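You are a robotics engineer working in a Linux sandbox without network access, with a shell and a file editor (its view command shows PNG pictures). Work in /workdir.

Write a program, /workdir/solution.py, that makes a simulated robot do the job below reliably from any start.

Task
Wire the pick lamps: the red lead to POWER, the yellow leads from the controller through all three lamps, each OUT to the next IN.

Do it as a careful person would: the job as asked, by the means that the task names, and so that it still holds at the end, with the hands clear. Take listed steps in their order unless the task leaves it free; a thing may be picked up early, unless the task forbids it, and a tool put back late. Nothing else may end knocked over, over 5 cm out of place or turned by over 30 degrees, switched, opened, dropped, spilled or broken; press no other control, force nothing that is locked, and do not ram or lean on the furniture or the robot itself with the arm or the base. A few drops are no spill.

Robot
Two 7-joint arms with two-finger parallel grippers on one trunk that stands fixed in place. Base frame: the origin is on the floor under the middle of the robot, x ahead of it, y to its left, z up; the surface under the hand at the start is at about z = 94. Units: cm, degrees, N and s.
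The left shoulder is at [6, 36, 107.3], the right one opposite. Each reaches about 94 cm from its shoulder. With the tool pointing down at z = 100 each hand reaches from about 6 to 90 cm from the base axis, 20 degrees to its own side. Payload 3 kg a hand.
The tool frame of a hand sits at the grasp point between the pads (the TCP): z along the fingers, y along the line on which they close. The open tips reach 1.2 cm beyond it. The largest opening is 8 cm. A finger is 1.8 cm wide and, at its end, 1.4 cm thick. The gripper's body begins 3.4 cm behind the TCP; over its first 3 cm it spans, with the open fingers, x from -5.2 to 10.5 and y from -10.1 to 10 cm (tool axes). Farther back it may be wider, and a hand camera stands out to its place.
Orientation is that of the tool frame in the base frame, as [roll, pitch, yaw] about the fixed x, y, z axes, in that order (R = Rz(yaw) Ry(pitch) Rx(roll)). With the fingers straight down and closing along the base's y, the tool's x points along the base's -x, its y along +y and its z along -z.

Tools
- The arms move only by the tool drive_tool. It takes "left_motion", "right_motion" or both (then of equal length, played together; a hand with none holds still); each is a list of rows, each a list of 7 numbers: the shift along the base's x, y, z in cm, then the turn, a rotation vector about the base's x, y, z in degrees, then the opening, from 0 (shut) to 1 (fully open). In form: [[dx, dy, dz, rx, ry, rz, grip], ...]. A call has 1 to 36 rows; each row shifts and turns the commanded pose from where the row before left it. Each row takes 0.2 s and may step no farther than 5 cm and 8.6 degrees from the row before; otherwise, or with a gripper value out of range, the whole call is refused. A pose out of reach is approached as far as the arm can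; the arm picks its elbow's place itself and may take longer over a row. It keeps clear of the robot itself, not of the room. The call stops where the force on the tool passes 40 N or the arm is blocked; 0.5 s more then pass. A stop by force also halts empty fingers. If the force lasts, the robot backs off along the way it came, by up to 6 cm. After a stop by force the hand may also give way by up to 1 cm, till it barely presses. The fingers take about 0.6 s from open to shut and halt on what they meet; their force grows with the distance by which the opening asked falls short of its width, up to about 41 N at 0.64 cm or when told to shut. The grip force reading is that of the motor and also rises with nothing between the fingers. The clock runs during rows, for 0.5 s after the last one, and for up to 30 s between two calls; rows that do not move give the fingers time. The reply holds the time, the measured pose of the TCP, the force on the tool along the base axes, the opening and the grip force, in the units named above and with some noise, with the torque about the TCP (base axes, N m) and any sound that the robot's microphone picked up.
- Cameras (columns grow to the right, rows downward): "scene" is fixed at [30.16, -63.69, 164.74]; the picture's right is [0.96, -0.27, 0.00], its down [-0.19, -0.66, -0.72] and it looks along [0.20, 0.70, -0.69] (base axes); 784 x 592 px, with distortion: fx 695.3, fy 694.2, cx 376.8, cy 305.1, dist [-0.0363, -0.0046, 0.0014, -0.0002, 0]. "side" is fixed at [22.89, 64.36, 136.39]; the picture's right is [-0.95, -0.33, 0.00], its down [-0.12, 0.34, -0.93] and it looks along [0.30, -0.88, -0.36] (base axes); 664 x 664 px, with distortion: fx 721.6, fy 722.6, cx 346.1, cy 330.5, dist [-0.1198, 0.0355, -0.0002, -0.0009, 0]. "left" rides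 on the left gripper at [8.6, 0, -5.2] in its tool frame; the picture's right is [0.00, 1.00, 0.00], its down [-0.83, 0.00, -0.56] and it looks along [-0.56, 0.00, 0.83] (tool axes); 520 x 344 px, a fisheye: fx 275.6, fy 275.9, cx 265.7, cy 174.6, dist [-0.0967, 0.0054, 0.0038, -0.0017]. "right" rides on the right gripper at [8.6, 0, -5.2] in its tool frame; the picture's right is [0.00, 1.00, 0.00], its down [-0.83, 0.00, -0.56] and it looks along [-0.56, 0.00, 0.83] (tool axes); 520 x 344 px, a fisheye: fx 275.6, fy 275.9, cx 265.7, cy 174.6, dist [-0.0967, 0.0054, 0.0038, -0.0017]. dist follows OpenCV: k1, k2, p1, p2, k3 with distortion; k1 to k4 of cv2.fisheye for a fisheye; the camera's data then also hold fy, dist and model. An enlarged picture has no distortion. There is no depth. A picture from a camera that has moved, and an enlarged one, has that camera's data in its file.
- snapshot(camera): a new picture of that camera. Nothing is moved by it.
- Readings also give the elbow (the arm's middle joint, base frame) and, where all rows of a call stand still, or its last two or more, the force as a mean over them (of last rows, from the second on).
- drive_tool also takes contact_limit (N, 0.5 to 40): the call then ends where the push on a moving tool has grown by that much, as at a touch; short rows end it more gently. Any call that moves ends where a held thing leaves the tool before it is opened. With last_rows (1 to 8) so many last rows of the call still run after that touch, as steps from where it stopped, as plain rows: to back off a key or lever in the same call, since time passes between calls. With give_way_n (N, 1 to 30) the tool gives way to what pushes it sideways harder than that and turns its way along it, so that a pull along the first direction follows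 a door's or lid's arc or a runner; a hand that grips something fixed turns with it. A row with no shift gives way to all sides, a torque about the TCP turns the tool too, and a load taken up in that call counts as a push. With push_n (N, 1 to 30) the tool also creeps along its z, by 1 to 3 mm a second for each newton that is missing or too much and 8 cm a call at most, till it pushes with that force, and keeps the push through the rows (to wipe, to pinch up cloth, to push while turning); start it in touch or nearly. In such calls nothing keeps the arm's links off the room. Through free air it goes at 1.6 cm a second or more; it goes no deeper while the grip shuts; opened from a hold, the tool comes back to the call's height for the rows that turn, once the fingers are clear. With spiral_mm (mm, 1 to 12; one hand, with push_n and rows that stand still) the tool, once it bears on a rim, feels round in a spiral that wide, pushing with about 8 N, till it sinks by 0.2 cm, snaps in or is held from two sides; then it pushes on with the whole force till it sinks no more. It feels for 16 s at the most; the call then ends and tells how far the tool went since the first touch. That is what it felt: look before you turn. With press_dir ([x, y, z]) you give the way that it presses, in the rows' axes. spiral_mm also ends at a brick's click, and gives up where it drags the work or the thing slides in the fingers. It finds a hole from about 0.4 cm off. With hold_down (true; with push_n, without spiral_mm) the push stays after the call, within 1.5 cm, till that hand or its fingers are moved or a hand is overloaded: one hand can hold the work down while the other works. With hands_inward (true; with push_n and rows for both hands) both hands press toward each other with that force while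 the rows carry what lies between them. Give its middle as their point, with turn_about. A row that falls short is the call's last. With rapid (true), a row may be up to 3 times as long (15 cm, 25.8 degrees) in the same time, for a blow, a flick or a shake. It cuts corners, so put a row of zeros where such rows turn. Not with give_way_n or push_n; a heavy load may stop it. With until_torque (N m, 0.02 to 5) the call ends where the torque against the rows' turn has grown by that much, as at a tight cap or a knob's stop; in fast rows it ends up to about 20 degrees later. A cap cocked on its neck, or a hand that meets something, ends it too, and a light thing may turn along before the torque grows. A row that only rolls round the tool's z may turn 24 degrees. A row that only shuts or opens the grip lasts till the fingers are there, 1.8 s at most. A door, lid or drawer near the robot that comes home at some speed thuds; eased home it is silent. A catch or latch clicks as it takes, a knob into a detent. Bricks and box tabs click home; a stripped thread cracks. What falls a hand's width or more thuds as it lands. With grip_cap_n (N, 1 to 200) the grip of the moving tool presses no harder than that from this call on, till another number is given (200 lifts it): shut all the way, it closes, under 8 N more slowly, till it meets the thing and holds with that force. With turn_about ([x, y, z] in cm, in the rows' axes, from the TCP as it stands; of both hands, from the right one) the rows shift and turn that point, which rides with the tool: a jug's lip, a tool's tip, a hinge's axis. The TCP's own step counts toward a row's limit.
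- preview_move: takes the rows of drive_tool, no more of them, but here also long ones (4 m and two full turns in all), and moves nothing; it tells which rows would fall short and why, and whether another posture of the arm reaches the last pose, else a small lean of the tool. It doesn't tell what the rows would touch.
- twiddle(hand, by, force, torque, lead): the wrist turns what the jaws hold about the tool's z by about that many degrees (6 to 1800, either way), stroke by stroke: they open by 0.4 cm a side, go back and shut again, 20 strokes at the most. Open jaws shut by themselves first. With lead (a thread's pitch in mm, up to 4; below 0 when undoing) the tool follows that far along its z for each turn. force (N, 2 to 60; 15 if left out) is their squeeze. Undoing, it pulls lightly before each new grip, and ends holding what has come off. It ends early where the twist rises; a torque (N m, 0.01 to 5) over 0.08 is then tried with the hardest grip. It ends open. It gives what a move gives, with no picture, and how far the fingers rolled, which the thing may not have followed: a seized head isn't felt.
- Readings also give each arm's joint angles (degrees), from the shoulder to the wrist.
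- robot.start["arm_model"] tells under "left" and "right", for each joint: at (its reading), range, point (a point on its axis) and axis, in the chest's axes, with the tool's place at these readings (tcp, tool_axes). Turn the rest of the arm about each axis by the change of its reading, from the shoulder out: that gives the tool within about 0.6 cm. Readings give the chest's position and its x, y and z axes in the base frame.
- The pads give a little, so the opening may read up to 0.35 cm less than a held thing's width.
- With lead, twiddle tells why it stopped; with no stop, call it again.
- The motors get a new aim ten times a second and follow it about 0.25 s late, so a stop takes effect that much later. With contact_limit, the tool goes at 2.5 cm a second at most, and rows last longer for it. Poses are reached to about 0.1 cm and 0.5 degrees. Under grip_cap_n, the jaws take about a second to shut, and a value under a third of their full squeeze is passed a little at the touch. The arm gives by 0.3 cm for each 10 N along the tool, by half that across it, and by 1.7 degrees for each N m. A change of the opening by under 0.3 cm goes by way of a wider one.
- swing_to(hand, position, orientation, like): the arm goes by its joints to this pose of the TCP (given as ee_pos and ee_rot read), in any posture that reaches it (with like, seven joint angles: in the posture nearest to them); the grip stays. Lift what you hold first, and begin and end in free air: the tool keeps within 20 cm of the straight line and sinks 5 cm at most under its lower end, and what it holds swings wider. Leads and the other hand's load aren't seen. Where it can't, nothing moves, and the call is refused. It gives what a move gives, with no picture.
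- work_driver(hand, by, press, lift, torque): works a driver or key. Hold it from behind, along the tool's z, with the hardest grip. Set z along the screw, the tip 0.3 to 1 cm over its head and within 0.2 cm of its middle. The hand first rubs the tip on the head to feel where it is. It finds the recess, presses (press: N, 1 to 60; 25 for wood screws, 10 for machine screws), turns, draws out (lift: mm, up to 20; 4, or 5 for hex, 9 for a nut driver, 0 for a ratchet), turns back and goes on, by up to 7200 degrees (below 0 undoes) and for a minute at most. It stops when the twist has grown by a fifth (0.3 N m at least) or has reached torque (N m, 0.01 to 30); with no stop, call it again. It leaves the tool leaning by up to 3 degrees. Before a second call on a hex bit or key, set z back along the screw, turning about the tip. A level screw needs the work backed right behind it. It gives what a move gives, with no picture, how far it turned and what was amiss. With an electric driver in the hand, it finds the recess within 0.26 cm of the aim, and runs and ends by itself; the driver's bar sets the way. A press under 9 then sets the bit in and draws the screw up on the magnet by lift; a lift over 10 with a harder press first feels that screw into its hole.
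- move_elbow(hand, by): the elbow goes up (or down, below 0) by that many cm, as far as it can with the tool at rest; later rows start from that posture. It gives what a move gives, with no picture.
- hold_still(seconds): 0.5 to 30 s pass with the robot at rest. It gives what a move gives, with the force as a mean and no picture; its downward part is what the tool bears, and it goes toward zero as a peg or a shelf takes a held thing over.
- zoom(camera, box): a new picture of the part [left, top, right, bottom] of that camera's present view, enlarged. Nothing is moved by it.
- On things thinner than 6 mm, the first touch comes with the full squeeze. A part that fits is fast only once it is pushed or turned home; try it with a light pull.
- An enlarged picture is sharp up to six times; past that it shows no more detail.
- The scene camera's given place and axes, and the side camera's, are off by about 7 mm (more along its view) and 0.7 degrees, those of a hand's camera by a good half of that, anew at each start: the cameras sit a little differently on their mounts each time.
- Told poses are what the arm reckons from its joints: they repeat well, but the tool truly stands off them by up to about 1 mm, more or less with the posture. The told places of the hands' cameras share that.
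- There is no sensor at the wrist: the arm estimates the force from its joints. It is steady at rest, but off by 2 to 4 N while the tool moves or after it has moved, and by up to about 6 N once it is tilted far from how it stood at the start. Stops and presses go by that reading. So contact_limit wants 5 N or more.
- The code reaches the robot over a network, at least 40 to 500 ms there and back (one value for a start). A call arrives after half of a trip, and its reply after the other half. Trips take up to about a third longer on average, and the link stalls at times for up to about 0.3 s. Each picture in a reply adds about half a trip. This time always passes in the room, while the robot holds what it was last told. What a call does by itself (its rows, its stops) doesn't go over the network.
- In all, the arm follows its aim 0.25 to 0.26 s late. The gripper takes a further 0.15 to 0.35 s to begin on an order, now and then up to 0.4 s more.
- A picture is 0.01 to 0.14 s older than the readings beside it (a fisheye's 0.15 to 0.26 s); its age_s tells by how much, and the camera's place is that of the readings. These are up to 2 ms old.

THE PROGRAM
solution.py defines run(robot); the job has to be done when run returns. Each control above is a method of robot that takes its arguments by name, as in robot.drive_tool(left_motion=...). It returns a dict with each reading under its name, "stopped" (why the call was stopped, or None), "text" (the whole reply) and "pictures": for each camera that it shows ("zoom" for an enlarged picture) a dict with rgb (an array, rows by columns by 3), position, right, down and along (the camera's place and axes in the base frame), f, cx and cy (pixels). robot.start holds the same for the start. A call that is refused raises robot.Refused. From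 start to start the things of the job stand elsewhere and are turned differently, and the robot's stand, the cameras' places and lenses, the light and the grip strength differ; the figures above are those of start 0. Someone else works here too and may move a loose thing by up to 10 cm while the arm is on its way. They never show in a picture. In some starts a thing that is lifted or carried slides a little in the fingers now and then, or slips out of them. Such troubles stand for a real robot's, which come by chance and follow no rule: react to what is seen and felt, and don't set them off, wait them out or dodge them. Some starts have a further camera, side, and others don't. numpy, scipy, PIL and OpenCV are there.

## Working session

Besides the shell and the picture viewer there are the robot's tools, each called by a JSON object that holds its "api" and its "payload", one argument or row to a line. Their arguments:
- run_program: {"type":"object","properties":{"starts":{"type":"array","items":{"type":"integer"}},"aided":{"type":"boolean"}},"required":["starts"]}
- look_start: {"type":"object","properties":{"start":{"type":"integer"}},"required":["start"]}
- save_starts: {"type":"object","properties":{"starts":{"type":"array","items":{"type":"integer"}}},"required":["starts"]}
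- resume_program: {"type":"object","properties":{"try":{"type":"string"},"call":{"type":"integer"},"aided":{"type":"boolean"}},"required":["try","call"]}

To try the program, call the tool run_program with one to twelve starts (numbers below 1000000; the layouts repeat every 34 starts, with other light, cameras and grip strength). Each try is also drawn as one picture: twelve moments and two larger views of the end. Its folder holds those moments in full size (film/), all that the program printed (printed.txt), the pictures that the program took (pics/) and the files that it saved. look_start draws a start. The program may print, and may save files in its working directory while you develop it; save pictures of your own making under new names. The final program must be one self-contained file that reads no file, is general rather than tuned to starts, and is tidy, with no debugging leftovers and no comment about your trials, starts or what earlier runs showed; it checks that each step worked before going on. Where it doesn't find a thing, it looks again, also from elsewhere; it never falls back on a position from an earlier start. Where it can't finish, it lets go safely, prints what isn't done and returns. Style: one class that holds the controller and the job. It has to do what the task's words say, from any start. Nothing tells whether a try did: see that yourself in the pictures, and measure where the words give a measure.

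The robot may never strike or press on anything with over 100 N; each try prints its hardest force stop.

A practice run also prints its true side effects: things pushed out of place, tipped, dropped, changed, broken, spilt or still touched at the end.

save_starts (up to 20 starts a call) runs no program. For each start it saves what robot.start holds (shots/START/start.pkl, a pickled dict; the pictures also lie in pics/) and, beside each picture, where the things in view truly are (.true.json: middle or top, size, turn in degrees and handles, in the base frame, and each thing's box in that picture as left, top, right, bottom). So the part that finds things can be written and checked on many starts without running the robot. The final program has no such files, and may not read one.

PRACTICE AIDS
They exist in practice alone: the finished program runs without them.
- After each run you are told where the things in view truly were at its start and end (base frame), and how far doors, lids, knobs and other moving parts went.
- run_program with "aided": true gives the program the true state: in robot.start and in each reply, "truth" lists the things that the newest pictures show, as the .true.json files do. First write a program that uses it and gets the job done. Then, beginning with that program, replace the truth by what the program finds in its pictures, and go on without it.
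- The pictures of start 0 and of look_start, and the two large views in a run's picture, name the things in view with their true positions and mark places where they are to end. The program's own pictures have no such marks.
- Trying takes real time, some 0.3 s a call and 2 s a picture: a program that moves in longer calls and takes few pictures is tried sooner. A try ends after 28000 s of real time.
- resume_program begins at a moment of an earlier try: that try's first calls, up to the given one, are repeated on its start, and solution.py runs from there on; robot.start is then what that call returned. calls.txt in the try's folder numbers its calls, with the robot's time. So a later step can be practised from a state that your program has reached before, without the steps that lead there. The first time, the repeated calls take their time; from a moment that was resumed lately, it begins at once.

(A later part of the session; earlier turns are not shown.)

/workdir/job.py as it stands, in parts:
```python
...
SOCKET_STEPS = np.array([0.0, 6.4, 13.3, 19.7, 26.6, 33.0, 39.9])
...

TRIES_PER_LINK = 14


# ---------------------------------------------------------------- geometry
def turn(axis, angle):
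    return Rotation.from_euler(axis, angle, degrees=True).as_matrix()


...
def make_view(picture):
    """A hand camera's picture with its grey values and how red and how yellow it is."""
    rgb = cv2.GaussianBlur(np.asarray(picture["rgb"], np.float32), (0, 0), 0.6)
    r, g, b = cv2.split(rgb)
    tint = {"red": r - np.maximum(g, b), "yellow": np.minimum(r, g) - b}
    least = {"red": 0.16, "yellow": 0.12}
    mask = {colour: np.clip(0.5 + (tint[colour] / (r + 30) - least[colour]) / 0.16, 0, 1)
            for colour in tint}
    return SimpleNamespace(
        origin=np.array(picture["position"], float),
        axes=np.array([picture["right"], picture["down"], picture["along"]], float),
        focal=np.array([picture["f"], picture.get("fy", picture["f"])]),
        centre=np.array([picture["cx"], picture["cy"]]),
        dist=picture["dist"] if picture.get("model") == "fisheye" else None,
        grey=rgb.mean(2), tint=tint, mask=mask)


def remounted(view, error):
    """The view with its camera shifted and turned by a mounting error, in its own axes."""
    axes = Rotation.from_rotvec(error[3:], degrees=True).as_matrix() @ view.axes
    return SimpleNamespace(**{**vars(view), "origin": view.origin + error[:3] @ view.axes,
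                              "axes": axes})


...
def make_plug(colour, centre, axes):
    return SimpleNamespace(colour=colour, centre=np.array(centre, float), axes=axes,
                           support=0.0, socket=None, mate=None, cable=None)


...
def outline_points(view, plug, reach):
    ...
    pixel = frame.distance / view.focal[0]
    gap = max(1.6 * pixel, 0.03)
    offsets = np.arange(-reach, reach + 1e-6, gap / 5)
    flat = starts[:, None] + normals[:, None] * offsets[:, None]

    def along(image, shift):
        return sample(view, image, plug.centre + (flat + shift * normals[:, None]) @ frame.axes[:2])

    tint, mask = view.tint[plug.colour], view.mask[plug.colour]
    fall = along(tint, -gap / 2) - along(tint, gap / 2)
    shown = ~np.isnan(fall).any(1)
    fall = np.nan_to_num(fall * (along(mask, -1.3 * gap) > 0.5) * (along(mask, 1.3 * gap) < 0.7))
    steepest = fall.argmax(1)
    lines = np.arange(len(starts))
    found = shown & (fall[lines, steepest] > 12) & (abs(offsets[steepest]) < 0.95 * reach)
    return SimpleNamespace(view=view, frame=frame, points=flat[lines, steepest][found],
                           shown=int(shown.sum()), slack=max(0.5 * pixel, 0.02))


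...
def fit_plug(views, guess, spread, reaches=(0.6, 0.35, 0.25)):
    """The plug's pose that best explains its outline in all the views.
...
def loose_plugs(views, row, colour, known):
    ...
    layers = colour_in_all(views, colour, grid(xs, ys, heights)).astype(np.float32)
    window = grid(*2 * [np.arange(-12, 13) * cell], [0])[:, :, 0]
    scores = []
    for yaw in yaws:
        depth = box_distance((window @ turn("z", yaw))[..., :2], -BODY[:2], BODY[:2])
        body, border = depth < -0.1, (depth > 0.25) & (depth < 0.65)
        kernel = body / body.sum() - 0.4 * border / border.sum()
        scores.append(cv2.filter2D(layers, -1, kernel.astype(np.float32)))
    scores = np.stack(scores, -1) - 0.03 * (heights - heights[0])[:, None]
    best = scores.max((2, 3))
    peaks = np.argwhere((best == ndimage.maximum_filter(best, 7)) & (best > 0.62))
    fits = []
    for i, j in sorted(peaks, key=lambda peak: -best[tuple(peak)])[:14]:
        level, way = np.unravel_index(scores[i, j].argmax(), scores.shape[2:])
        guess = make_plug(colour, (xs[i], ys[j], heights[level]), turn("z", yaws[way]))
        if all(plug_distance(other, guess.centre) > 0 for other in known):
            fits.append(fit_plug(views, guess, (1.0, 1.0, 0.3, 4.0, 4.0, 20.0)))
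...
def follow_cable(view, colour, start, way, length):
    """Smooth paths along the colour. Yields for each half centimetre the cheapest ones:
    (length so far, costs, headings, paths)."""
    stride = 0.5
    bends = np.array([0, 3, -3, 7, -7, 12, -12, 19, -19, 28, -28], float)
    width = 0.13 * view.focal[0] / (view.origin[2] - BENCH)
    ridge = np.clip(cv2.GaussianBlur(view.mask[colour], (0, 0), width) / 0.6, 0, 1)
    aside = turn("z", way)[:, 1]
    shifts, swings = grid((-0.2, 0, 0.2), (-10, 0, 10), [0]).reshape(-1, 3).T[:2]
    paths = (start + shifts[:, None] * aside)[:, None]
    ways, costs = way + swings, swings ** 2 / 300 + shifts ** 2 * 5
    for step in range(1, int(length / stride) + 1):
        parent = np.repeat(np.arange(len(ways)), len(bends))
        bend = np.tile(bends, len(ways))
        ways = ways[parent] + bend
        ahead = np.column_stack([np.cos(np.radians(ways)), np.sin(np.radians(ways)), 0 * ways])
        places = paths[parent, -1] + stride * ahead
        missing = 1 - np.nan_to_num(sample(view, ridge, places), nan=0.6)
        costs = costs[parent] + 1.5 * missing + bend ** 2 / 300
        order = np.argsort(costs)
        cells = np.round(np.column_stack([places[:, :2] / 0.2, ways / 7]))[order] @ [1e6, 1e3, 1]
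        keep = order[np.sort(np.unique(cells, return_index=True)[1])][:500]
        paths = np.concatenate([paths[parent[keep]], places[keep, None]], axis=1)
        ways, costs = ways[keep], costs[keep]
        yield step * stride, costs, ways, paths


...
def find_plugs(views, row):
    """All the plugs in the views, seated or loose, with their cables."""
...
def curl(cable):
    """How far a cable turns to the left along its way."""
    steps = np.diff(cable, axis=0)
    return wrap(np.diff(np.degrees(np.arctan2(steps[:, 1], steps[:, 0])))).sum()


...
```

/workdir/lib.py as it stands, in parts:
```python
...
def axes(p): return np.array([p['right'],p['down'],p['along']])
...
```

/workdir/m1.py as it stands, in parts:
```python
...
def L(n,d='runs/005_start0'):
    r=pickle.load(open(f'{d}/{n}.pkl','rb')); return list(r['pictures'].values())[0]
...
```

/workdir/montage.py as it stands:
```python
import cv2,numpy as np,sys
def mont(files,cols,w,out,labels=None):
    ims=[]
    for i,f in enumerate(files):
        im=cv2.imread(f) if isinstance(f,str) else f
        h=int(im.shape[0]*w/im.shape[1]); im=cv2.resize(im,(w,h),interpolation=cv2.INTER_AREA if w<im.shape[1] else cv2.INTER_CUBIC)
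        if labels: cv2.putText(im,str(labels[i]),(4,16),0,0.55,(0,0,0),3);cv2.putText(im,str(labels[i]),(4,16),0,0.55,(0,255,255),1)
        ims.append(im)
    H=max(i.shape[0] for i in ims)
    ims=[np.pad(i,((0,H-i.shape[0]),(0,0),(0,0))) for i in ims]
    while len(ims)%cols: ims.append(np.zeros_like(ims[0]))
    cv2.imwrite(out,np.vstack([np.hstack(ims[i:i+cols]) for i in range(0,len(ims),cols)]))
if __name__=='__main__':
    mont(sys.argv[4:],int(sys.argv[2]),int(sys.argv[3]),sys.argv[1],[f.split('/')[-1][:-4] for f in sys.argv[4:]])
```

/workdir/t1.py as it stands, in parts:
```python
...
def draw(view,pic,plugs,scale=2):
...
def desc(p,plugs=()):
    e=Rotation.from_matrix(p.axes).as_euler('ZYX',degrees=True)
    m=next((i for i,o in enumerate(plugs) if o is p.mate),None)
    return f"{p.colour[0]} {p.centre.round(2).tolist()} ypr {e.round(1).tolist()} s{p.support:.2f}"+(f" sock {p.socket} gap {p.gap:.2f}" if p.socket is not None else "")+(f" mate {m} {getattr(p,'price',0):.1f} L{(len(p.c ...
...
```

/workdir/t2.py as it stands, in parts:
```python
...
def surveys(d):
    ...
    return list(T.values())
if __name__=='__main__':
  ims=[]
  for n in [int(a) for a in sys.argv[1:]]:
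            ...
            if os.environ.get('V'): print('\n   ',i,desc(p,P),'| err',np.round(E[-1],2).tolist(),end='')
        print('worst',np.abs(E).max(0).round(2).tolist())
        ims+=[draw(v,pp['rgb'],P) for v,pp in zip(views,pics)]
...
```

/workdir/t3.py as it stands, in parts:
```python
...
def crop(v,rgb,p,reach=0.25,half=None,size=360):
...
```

View /workdir/v/t4.png

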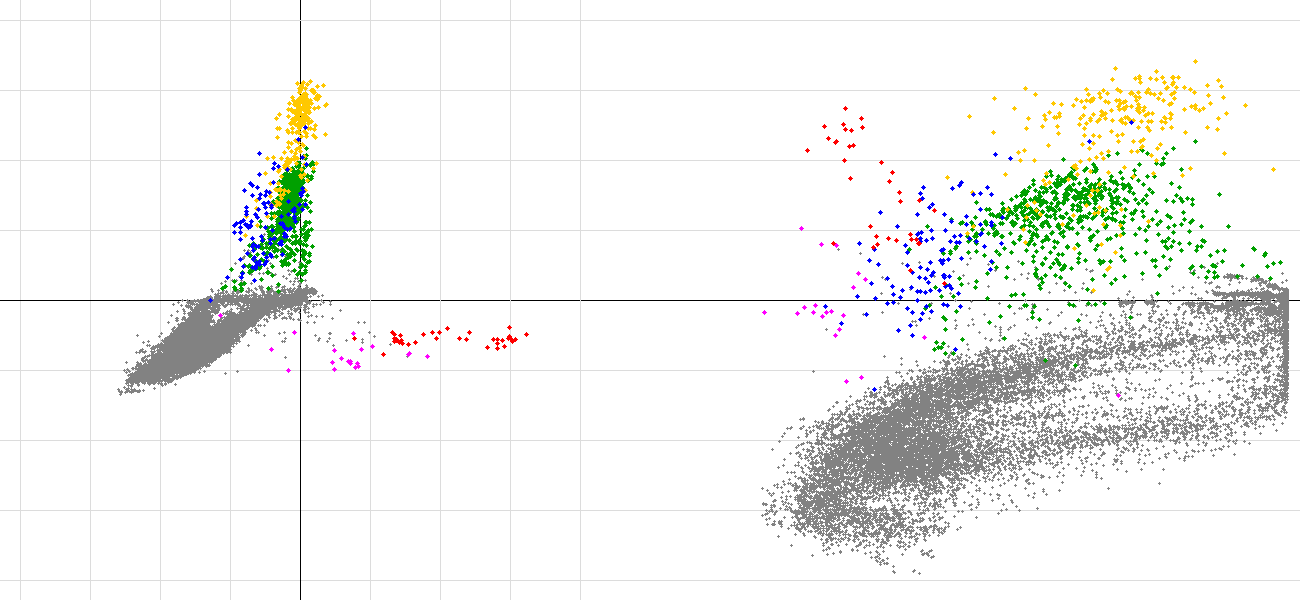

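```bash
cd /workdir && python3 - <<'EOF'
s=open('job.py').read()
old=s[s.index("    r, g, b = cv2.split(rgb)"):s.index("    return SimpleNamespace(\n        origin")]
new='''    r, g, b = cv2.split(rgb)
    warm, sunny, shade = np.log((r + 15) / (g + 15)), np.log((g + 15) / (b + 15)), 1 - g / 255
    tint = {"red": warm - np.maximum(sunny, 0) + 0.15 * shade,
            "yellow": np.minimum(sunny + 0.1 * shade, 0.42 - abs(warm))}
    mask = {colour: np.clip(0.5 + (tint[colour] - 0.1) / 0.12, 0, 1) for colour in tint}
'''
s=s.replace(old,new)
s=s.replace("grey=rgb.mean(2), tint=tint, mask=mask)","grey=rgb.mean(2), mask=mask, contrast={\"red\": r - g, \"yellow\": (r + g) / 2 - b})")
old=s[s.index("    tint, mask = view.tint[plug.colour]"):s.index("    steepest = fall.argmax(1)")]
new='''    def change(image):
        return along(image, -gap / 2) - along(image, gap / 2)

    mask = view.mask[plug.colour]
    fall = change(view.contrast[plug.colour]) + GW * abs(change(view.grey))
    shown = ~np.isnan(fall).any(1)
    fall = np.nan_to_num(fall * (along(mask, -1.3 * gap) > 0.5) * (along(mask, 1.3 * gap) < 0.7))
'''
s=s.replace(old,new)
s=s.replace("TRIES_PER_LINK = 14\n","TRIES_PER_LINK = 14\nGW = 0.5\n")
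s=s.replace("bends = np.array([0, 3, -3, 7, -7, 12, -12, 19, -19, 28, -28], float)","bends = np.array([0, 4, -4, 9, -9, 16, -16, 25, -25, 36, -36], float)")
s=s.replace("costs = costs[parent] + 1.5 * missing + bend ** 2 / 300","costs = costs[parent] + 1.5 * missing + bend ** 2 / 700")
s=s.replace("places[:, :2] / 0.2, ways / 7]","places[:, :2] / 0.25, ways / 10]").replace("[:500]","[:700]")
open('job.py','w').write(s)
s=open('t2.py').read()
s=s.replace("if __name__=='__main__':\n  ims=[]","if __name__=='__main__':\n  ims=[]; ALL=[]; job.GW=float(os.environ.get('GW',job.GW))")
s=s.replace("        print('worst',np.abs(E).max(0).round(2).tolist())","        print('worst',np.abs(E).max(0).round(2).tolist()); ALL+=[e for e,p in zip(E,P) if abs(p.centre[1]-(views[0].origin[1]+views[1].origin[1])/2)<20]")
s+="  A=np.array(ALL); A[:,3]=(A[:,3]+90)%180-90; print(len(A),'mean',A.mean(0).round(3),'sd',A.std(0).round(3))\n"
open('t2.py','w').write(s)
EOF
(GW=0 python3 t2.py 2 8 11 14 19 22 30 33 1 6 23 28 | tail -1) & python3 t2.py 2 8 11 14 19 22 30 33 1 6 23 28; wait
```

```text
107 mean [0.026 0.043 0.023 0.08 ] sd [0.139 0.147 0.075 1.524]
2 right t 3.3 7 of 7 paired 6 minsup 0.51 maxprice 7.2 worst [0.7, 1.55, 1.83, 2.51]
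2 left t 3.0 7 of 7 paired 6 minsup 0.70 maxprice 2.9 worst [0.3, 0.22, 0.12, 2.16]
8 right t 2.9 6 of 7 paired 6 minsup 0.84 maxprice 2.9 worst [0.07, 0.07, 0.06, 5.52]
8 left t 3.1 7 of 7 paired 6 minsup 0.66 maxprice 3.1 worst [0.11, 0.17, 0.03, 3.39]
11 right t 2.8 6 of 7 paired 6 minsup 0.59 maxprice 18.3 worst [0.34, 0.62, 0.56, 2.52]
11 left t 3.6 7 of 7 paired 4 minsup 0.61 maxprice 3.7 worst [0.58, 1.25, 1.62, 5.71]
14 right t 2.7 6 of 7 paired 4 minsup 0.71 maxprice 2.8 worst [0.29, 0.97, 0.68, 1.24]
14 left t 3.1 6 of 7 paired 4 minsup 0.71 maxprice 3.1 worst [0.39, 0.22, 0.38, 5.17]
19 right t 3.0 6 of 7 paired 6 minsup 0.84 maxprice 21.4 worst [0.32, 0.3, 0.46, 9.63]
19 left t 3.6 7 of 7 paired 6 minsup 0.73 maxprice 3.5 worst [0.12, 0.1, 0.09, 2.22]
22 right t 3.2 7 of 7 paired 6 minsup 0.49 maxprice 12.6 worst [0.73, 1.51, 1.78, 2.01]
22 left t 2.9 6 of 7 paired 4 minsup 0.77 maxprice 2.7 worst [0.22, 0.34, 0.04, 1.94]
30 right t 3.4 7 of 7 paired 6 minsup 0.46 maxprice 12.5 worst [0.46, 1.59, 1.77, 2.24]
30 left t 3.9 7 of 7 paired 4 minsup 0.78 maxprice 2.7 worst [0.2, 0.07, 0.02, 4.26]
33 right t 2.9 6 of 7 paired 4 minsup 0.66 maxprice 9.1 worst [0.04, 0.13, 0.02, 2.55]
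33 left t 3.2 7 of 7 paired 6 minsup 0.73 maxprice 6.3 worst [0.4, 0.16, 0.3, 4.12]
1 right t 2.4 5 of 7 paired 4 minsup 0.70 maxprice 2.7 worst [0.1, 0.1, 0.07, 2.56]
1 left t 3.1 7 of 7 paired 6 minsup 0.61 maxprice 4.9 worst [0.16, 0.11, 0.02, 7.34]
6 right t 2.8 6 of 7 paired 6 minsup 0.78 maxprice 10.3 worst [0.38, 0.31, 0.47, 2.3]
6 left t 2.9 6 of 7 paired 4 minsup 0.72 maxprice 2.7 worst [0.34, 0.1, 0.02, 3.05]
23 right t 2.6 6 of 7 paired 6 minsup 0.83 maxprice 18.0 worst [0.11, 0.14, 0.09, 5.49]
23 left t 2.8 5 of 7 paired 2 minsup 0.71 maxprice 2.7 worst [0.15, 0.38, 0.32, 4.4]
28 right t 3.6 7 of 7 paired 6 minsup 0.46 maxprice 6.5 worst [0.26, 1.45, 1.75, 8.7]
28 left t 2.7 5 of 7 paired 2 minsup 0.71 maxprice 2.5 worst [0.34, 0.56, 0.12, 3.36]
107 mean [0.011 0.032 0.017 0.072] sd [0.128 0.142 0.07  1.357]
```

```bash
cd /workdir && sed -i 's/- 0.03 \* (heights - heights\[0\])/- 0.08 * (heights - heights[0])/' job.py && python3 - <<'EOF'
from t2 import *
ims=[]
for n,k in ((11,0),(19,0),(22,0),(30,0),(23,0),(33,0),(14,0),(30,1)):
    hand,row,mount,pics=surveys(f'runs/011_start{n}')[k]
    views=[remounted(make_view(p),mount) for p in pics]
    P=find_plugs(views,row); print(n,[(i,next(j for j,o in enumerate(P) if o is p.mate),round(float(p.price),1)) for i,p in enumerate(P) if p.mate is not None and curl(p.cable)>0])
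    ims.append(draw(views[0],pics[0]['rgb'],P)[60:520,100:])
mont(ims,2,760,'v/t2.png',None)
EOF
```

```text
11 [(1, 3, 3.2), (2, 0, 18.3), (5, 4, 3.1)]
19 [(1, 5, 2.7), (2, 4, 2.8), (3, 0, 21.9)]
22 [(1, 0, 12.8), (2, 4, 2.7), (3, 5, 2.8)]
30 [(1, 0, 12.5), (2, 5, 2.8), (3, 4, 2.8)]
23 [(0, 1, 18.0), (3, 5, 3.0), (4, 2, 2.6)]
33 [(3, 1, 9.1), (4, 5, 2.7)]
14 [(1, 2, 2.8), (3, 5, 2.8)]
30 [(5, 3, 2.6), (6, 2, 2.7)]
```

View /workdir/v/t2.png

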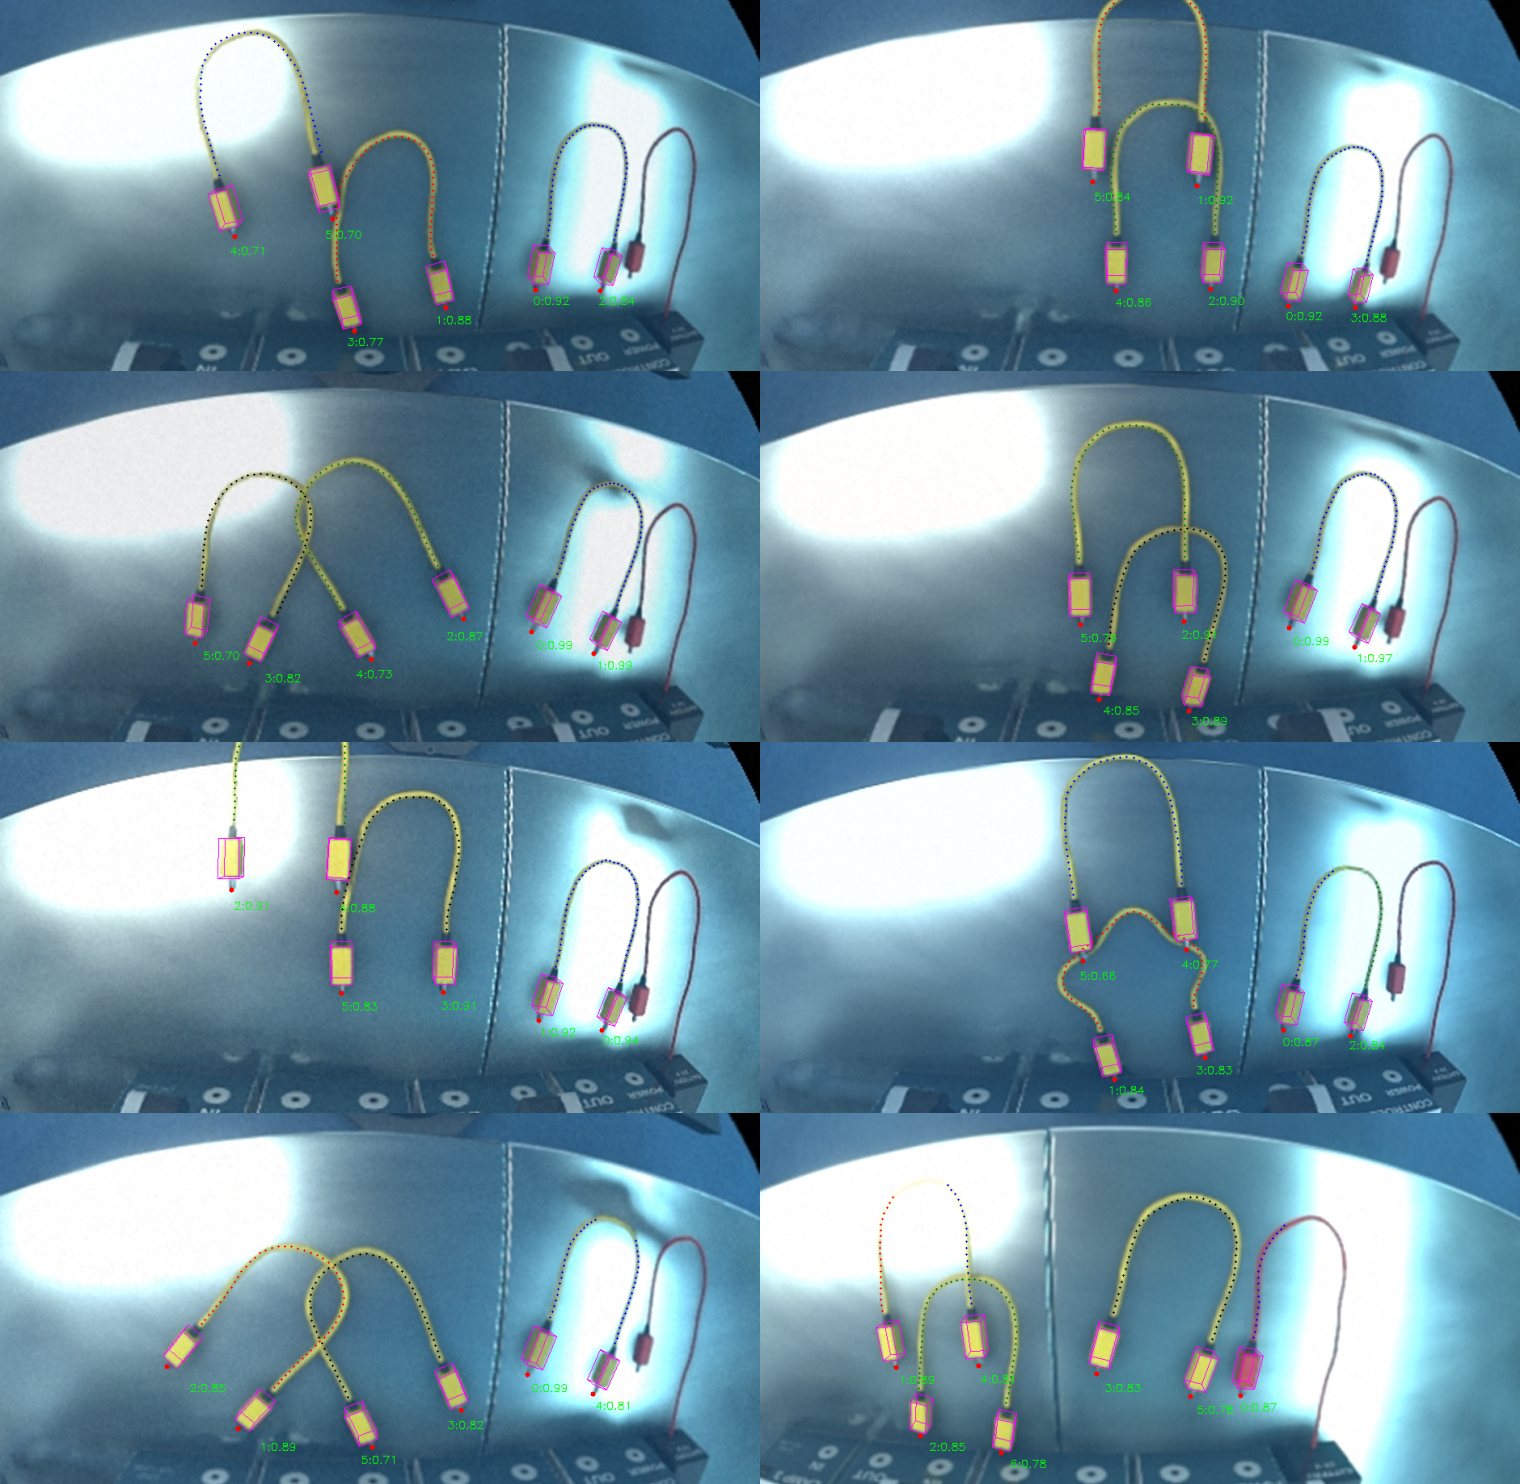

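```bash
cd /workdir && cat > t5.py <<'EOF'
from t2 import *
from t3 import crop
from m1 import L
ims=[]
for i,col in enumerate(('red','yellow','yellow')):
    pic=L(f'prez{i}','runs/010_start0'); v=make_view(pic)
    S=np.array([64.25-2.2-2.5,11.15-SOCKET_STEPS[i],97.5+0.82])
    g=make_plug(col,S+[.7,0,-.82],np.eye(3))
    for dz,dp in((0,0),(.3,0),(-.3,8),(0,-10)):
        g2=make_plug(col,g.centre+[0,0,dz],turn('y',dp))
        t=time.time(); p=fit_plug([v],g2,(0.6,0.5,0.6,1.0,15,1.5)); print(i,desc(p),(p.centre+2.5*p.axes[:,0]).round(3),round(time.time()-t,2))
    ims.append(crop(v,pic['rgb'],p,half=260,size=520))
mont(ims,3,520,'v/t3.png',None)
EOF
python3 t5.py
```

```text
0 r [60.11, 11.14, 97.58] ypr [-0.0, -0.9, -0.0] s0.74 [62.605 11.144 97.625] 0.03
0 r [60.01, 11.14, 97.38] ypr [-0.0, 10.6, 0.1] s0.00 [62.469 11.138 96.923] 0.03
0 r [60.02, 11.14, 97.38] ypr [-0.0, 10.6, 0.0] s0.00 [62.477 11.14  96.922] 0.03
0 r [60.11, 11.14, 97.58] ypr [-0.0, -1.0, -0.1] s0.74 [62.609 11.143 97.626] 0.03
1 y [60.19, 4.73, 97.54] ypr [0.0, -1.5, -0.0] s0.67 [62.69   4.729 97.606] 0.04
1 y [60.11, 4.73, 97.33] ypr [0.1, 11.2, -0.2] s0.00 [62.566  4.733 96.846] 0.04
1 y [60.05, 4.72, 97.41] ypr [-0.0, 7.2, 0.0] s0.66 [62.528  4.723 97.093] 0.03
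1 y [60.19, 4.73, 97.54] ypr [0.0, -1.5, -0.1] s0.67 [62.687  4.728 97.607] 0.04
2 y [60.12, -2.17, 97.57] ypr [0.0, -0.9, -0.1] s0.72 [62.62  -2.17  97.614] 0.03
2 y [60.01, -2.18, 97.53] ypr [-0.1, 3.4, 0.2] s0.68 [62.506 -2.178 97.38 ] 0.03
2 y [60.1, -2.17, 97.36] ypr [0.0, 11.7, -0.0] s0.00 [62.55  -2.17  96.854] 0.03
2 y [60.14, -2.17, 97.57] ypr [0.0, -1.0, 0.2] s0.72 [62.637 -2.17  97.615] 0.03
```

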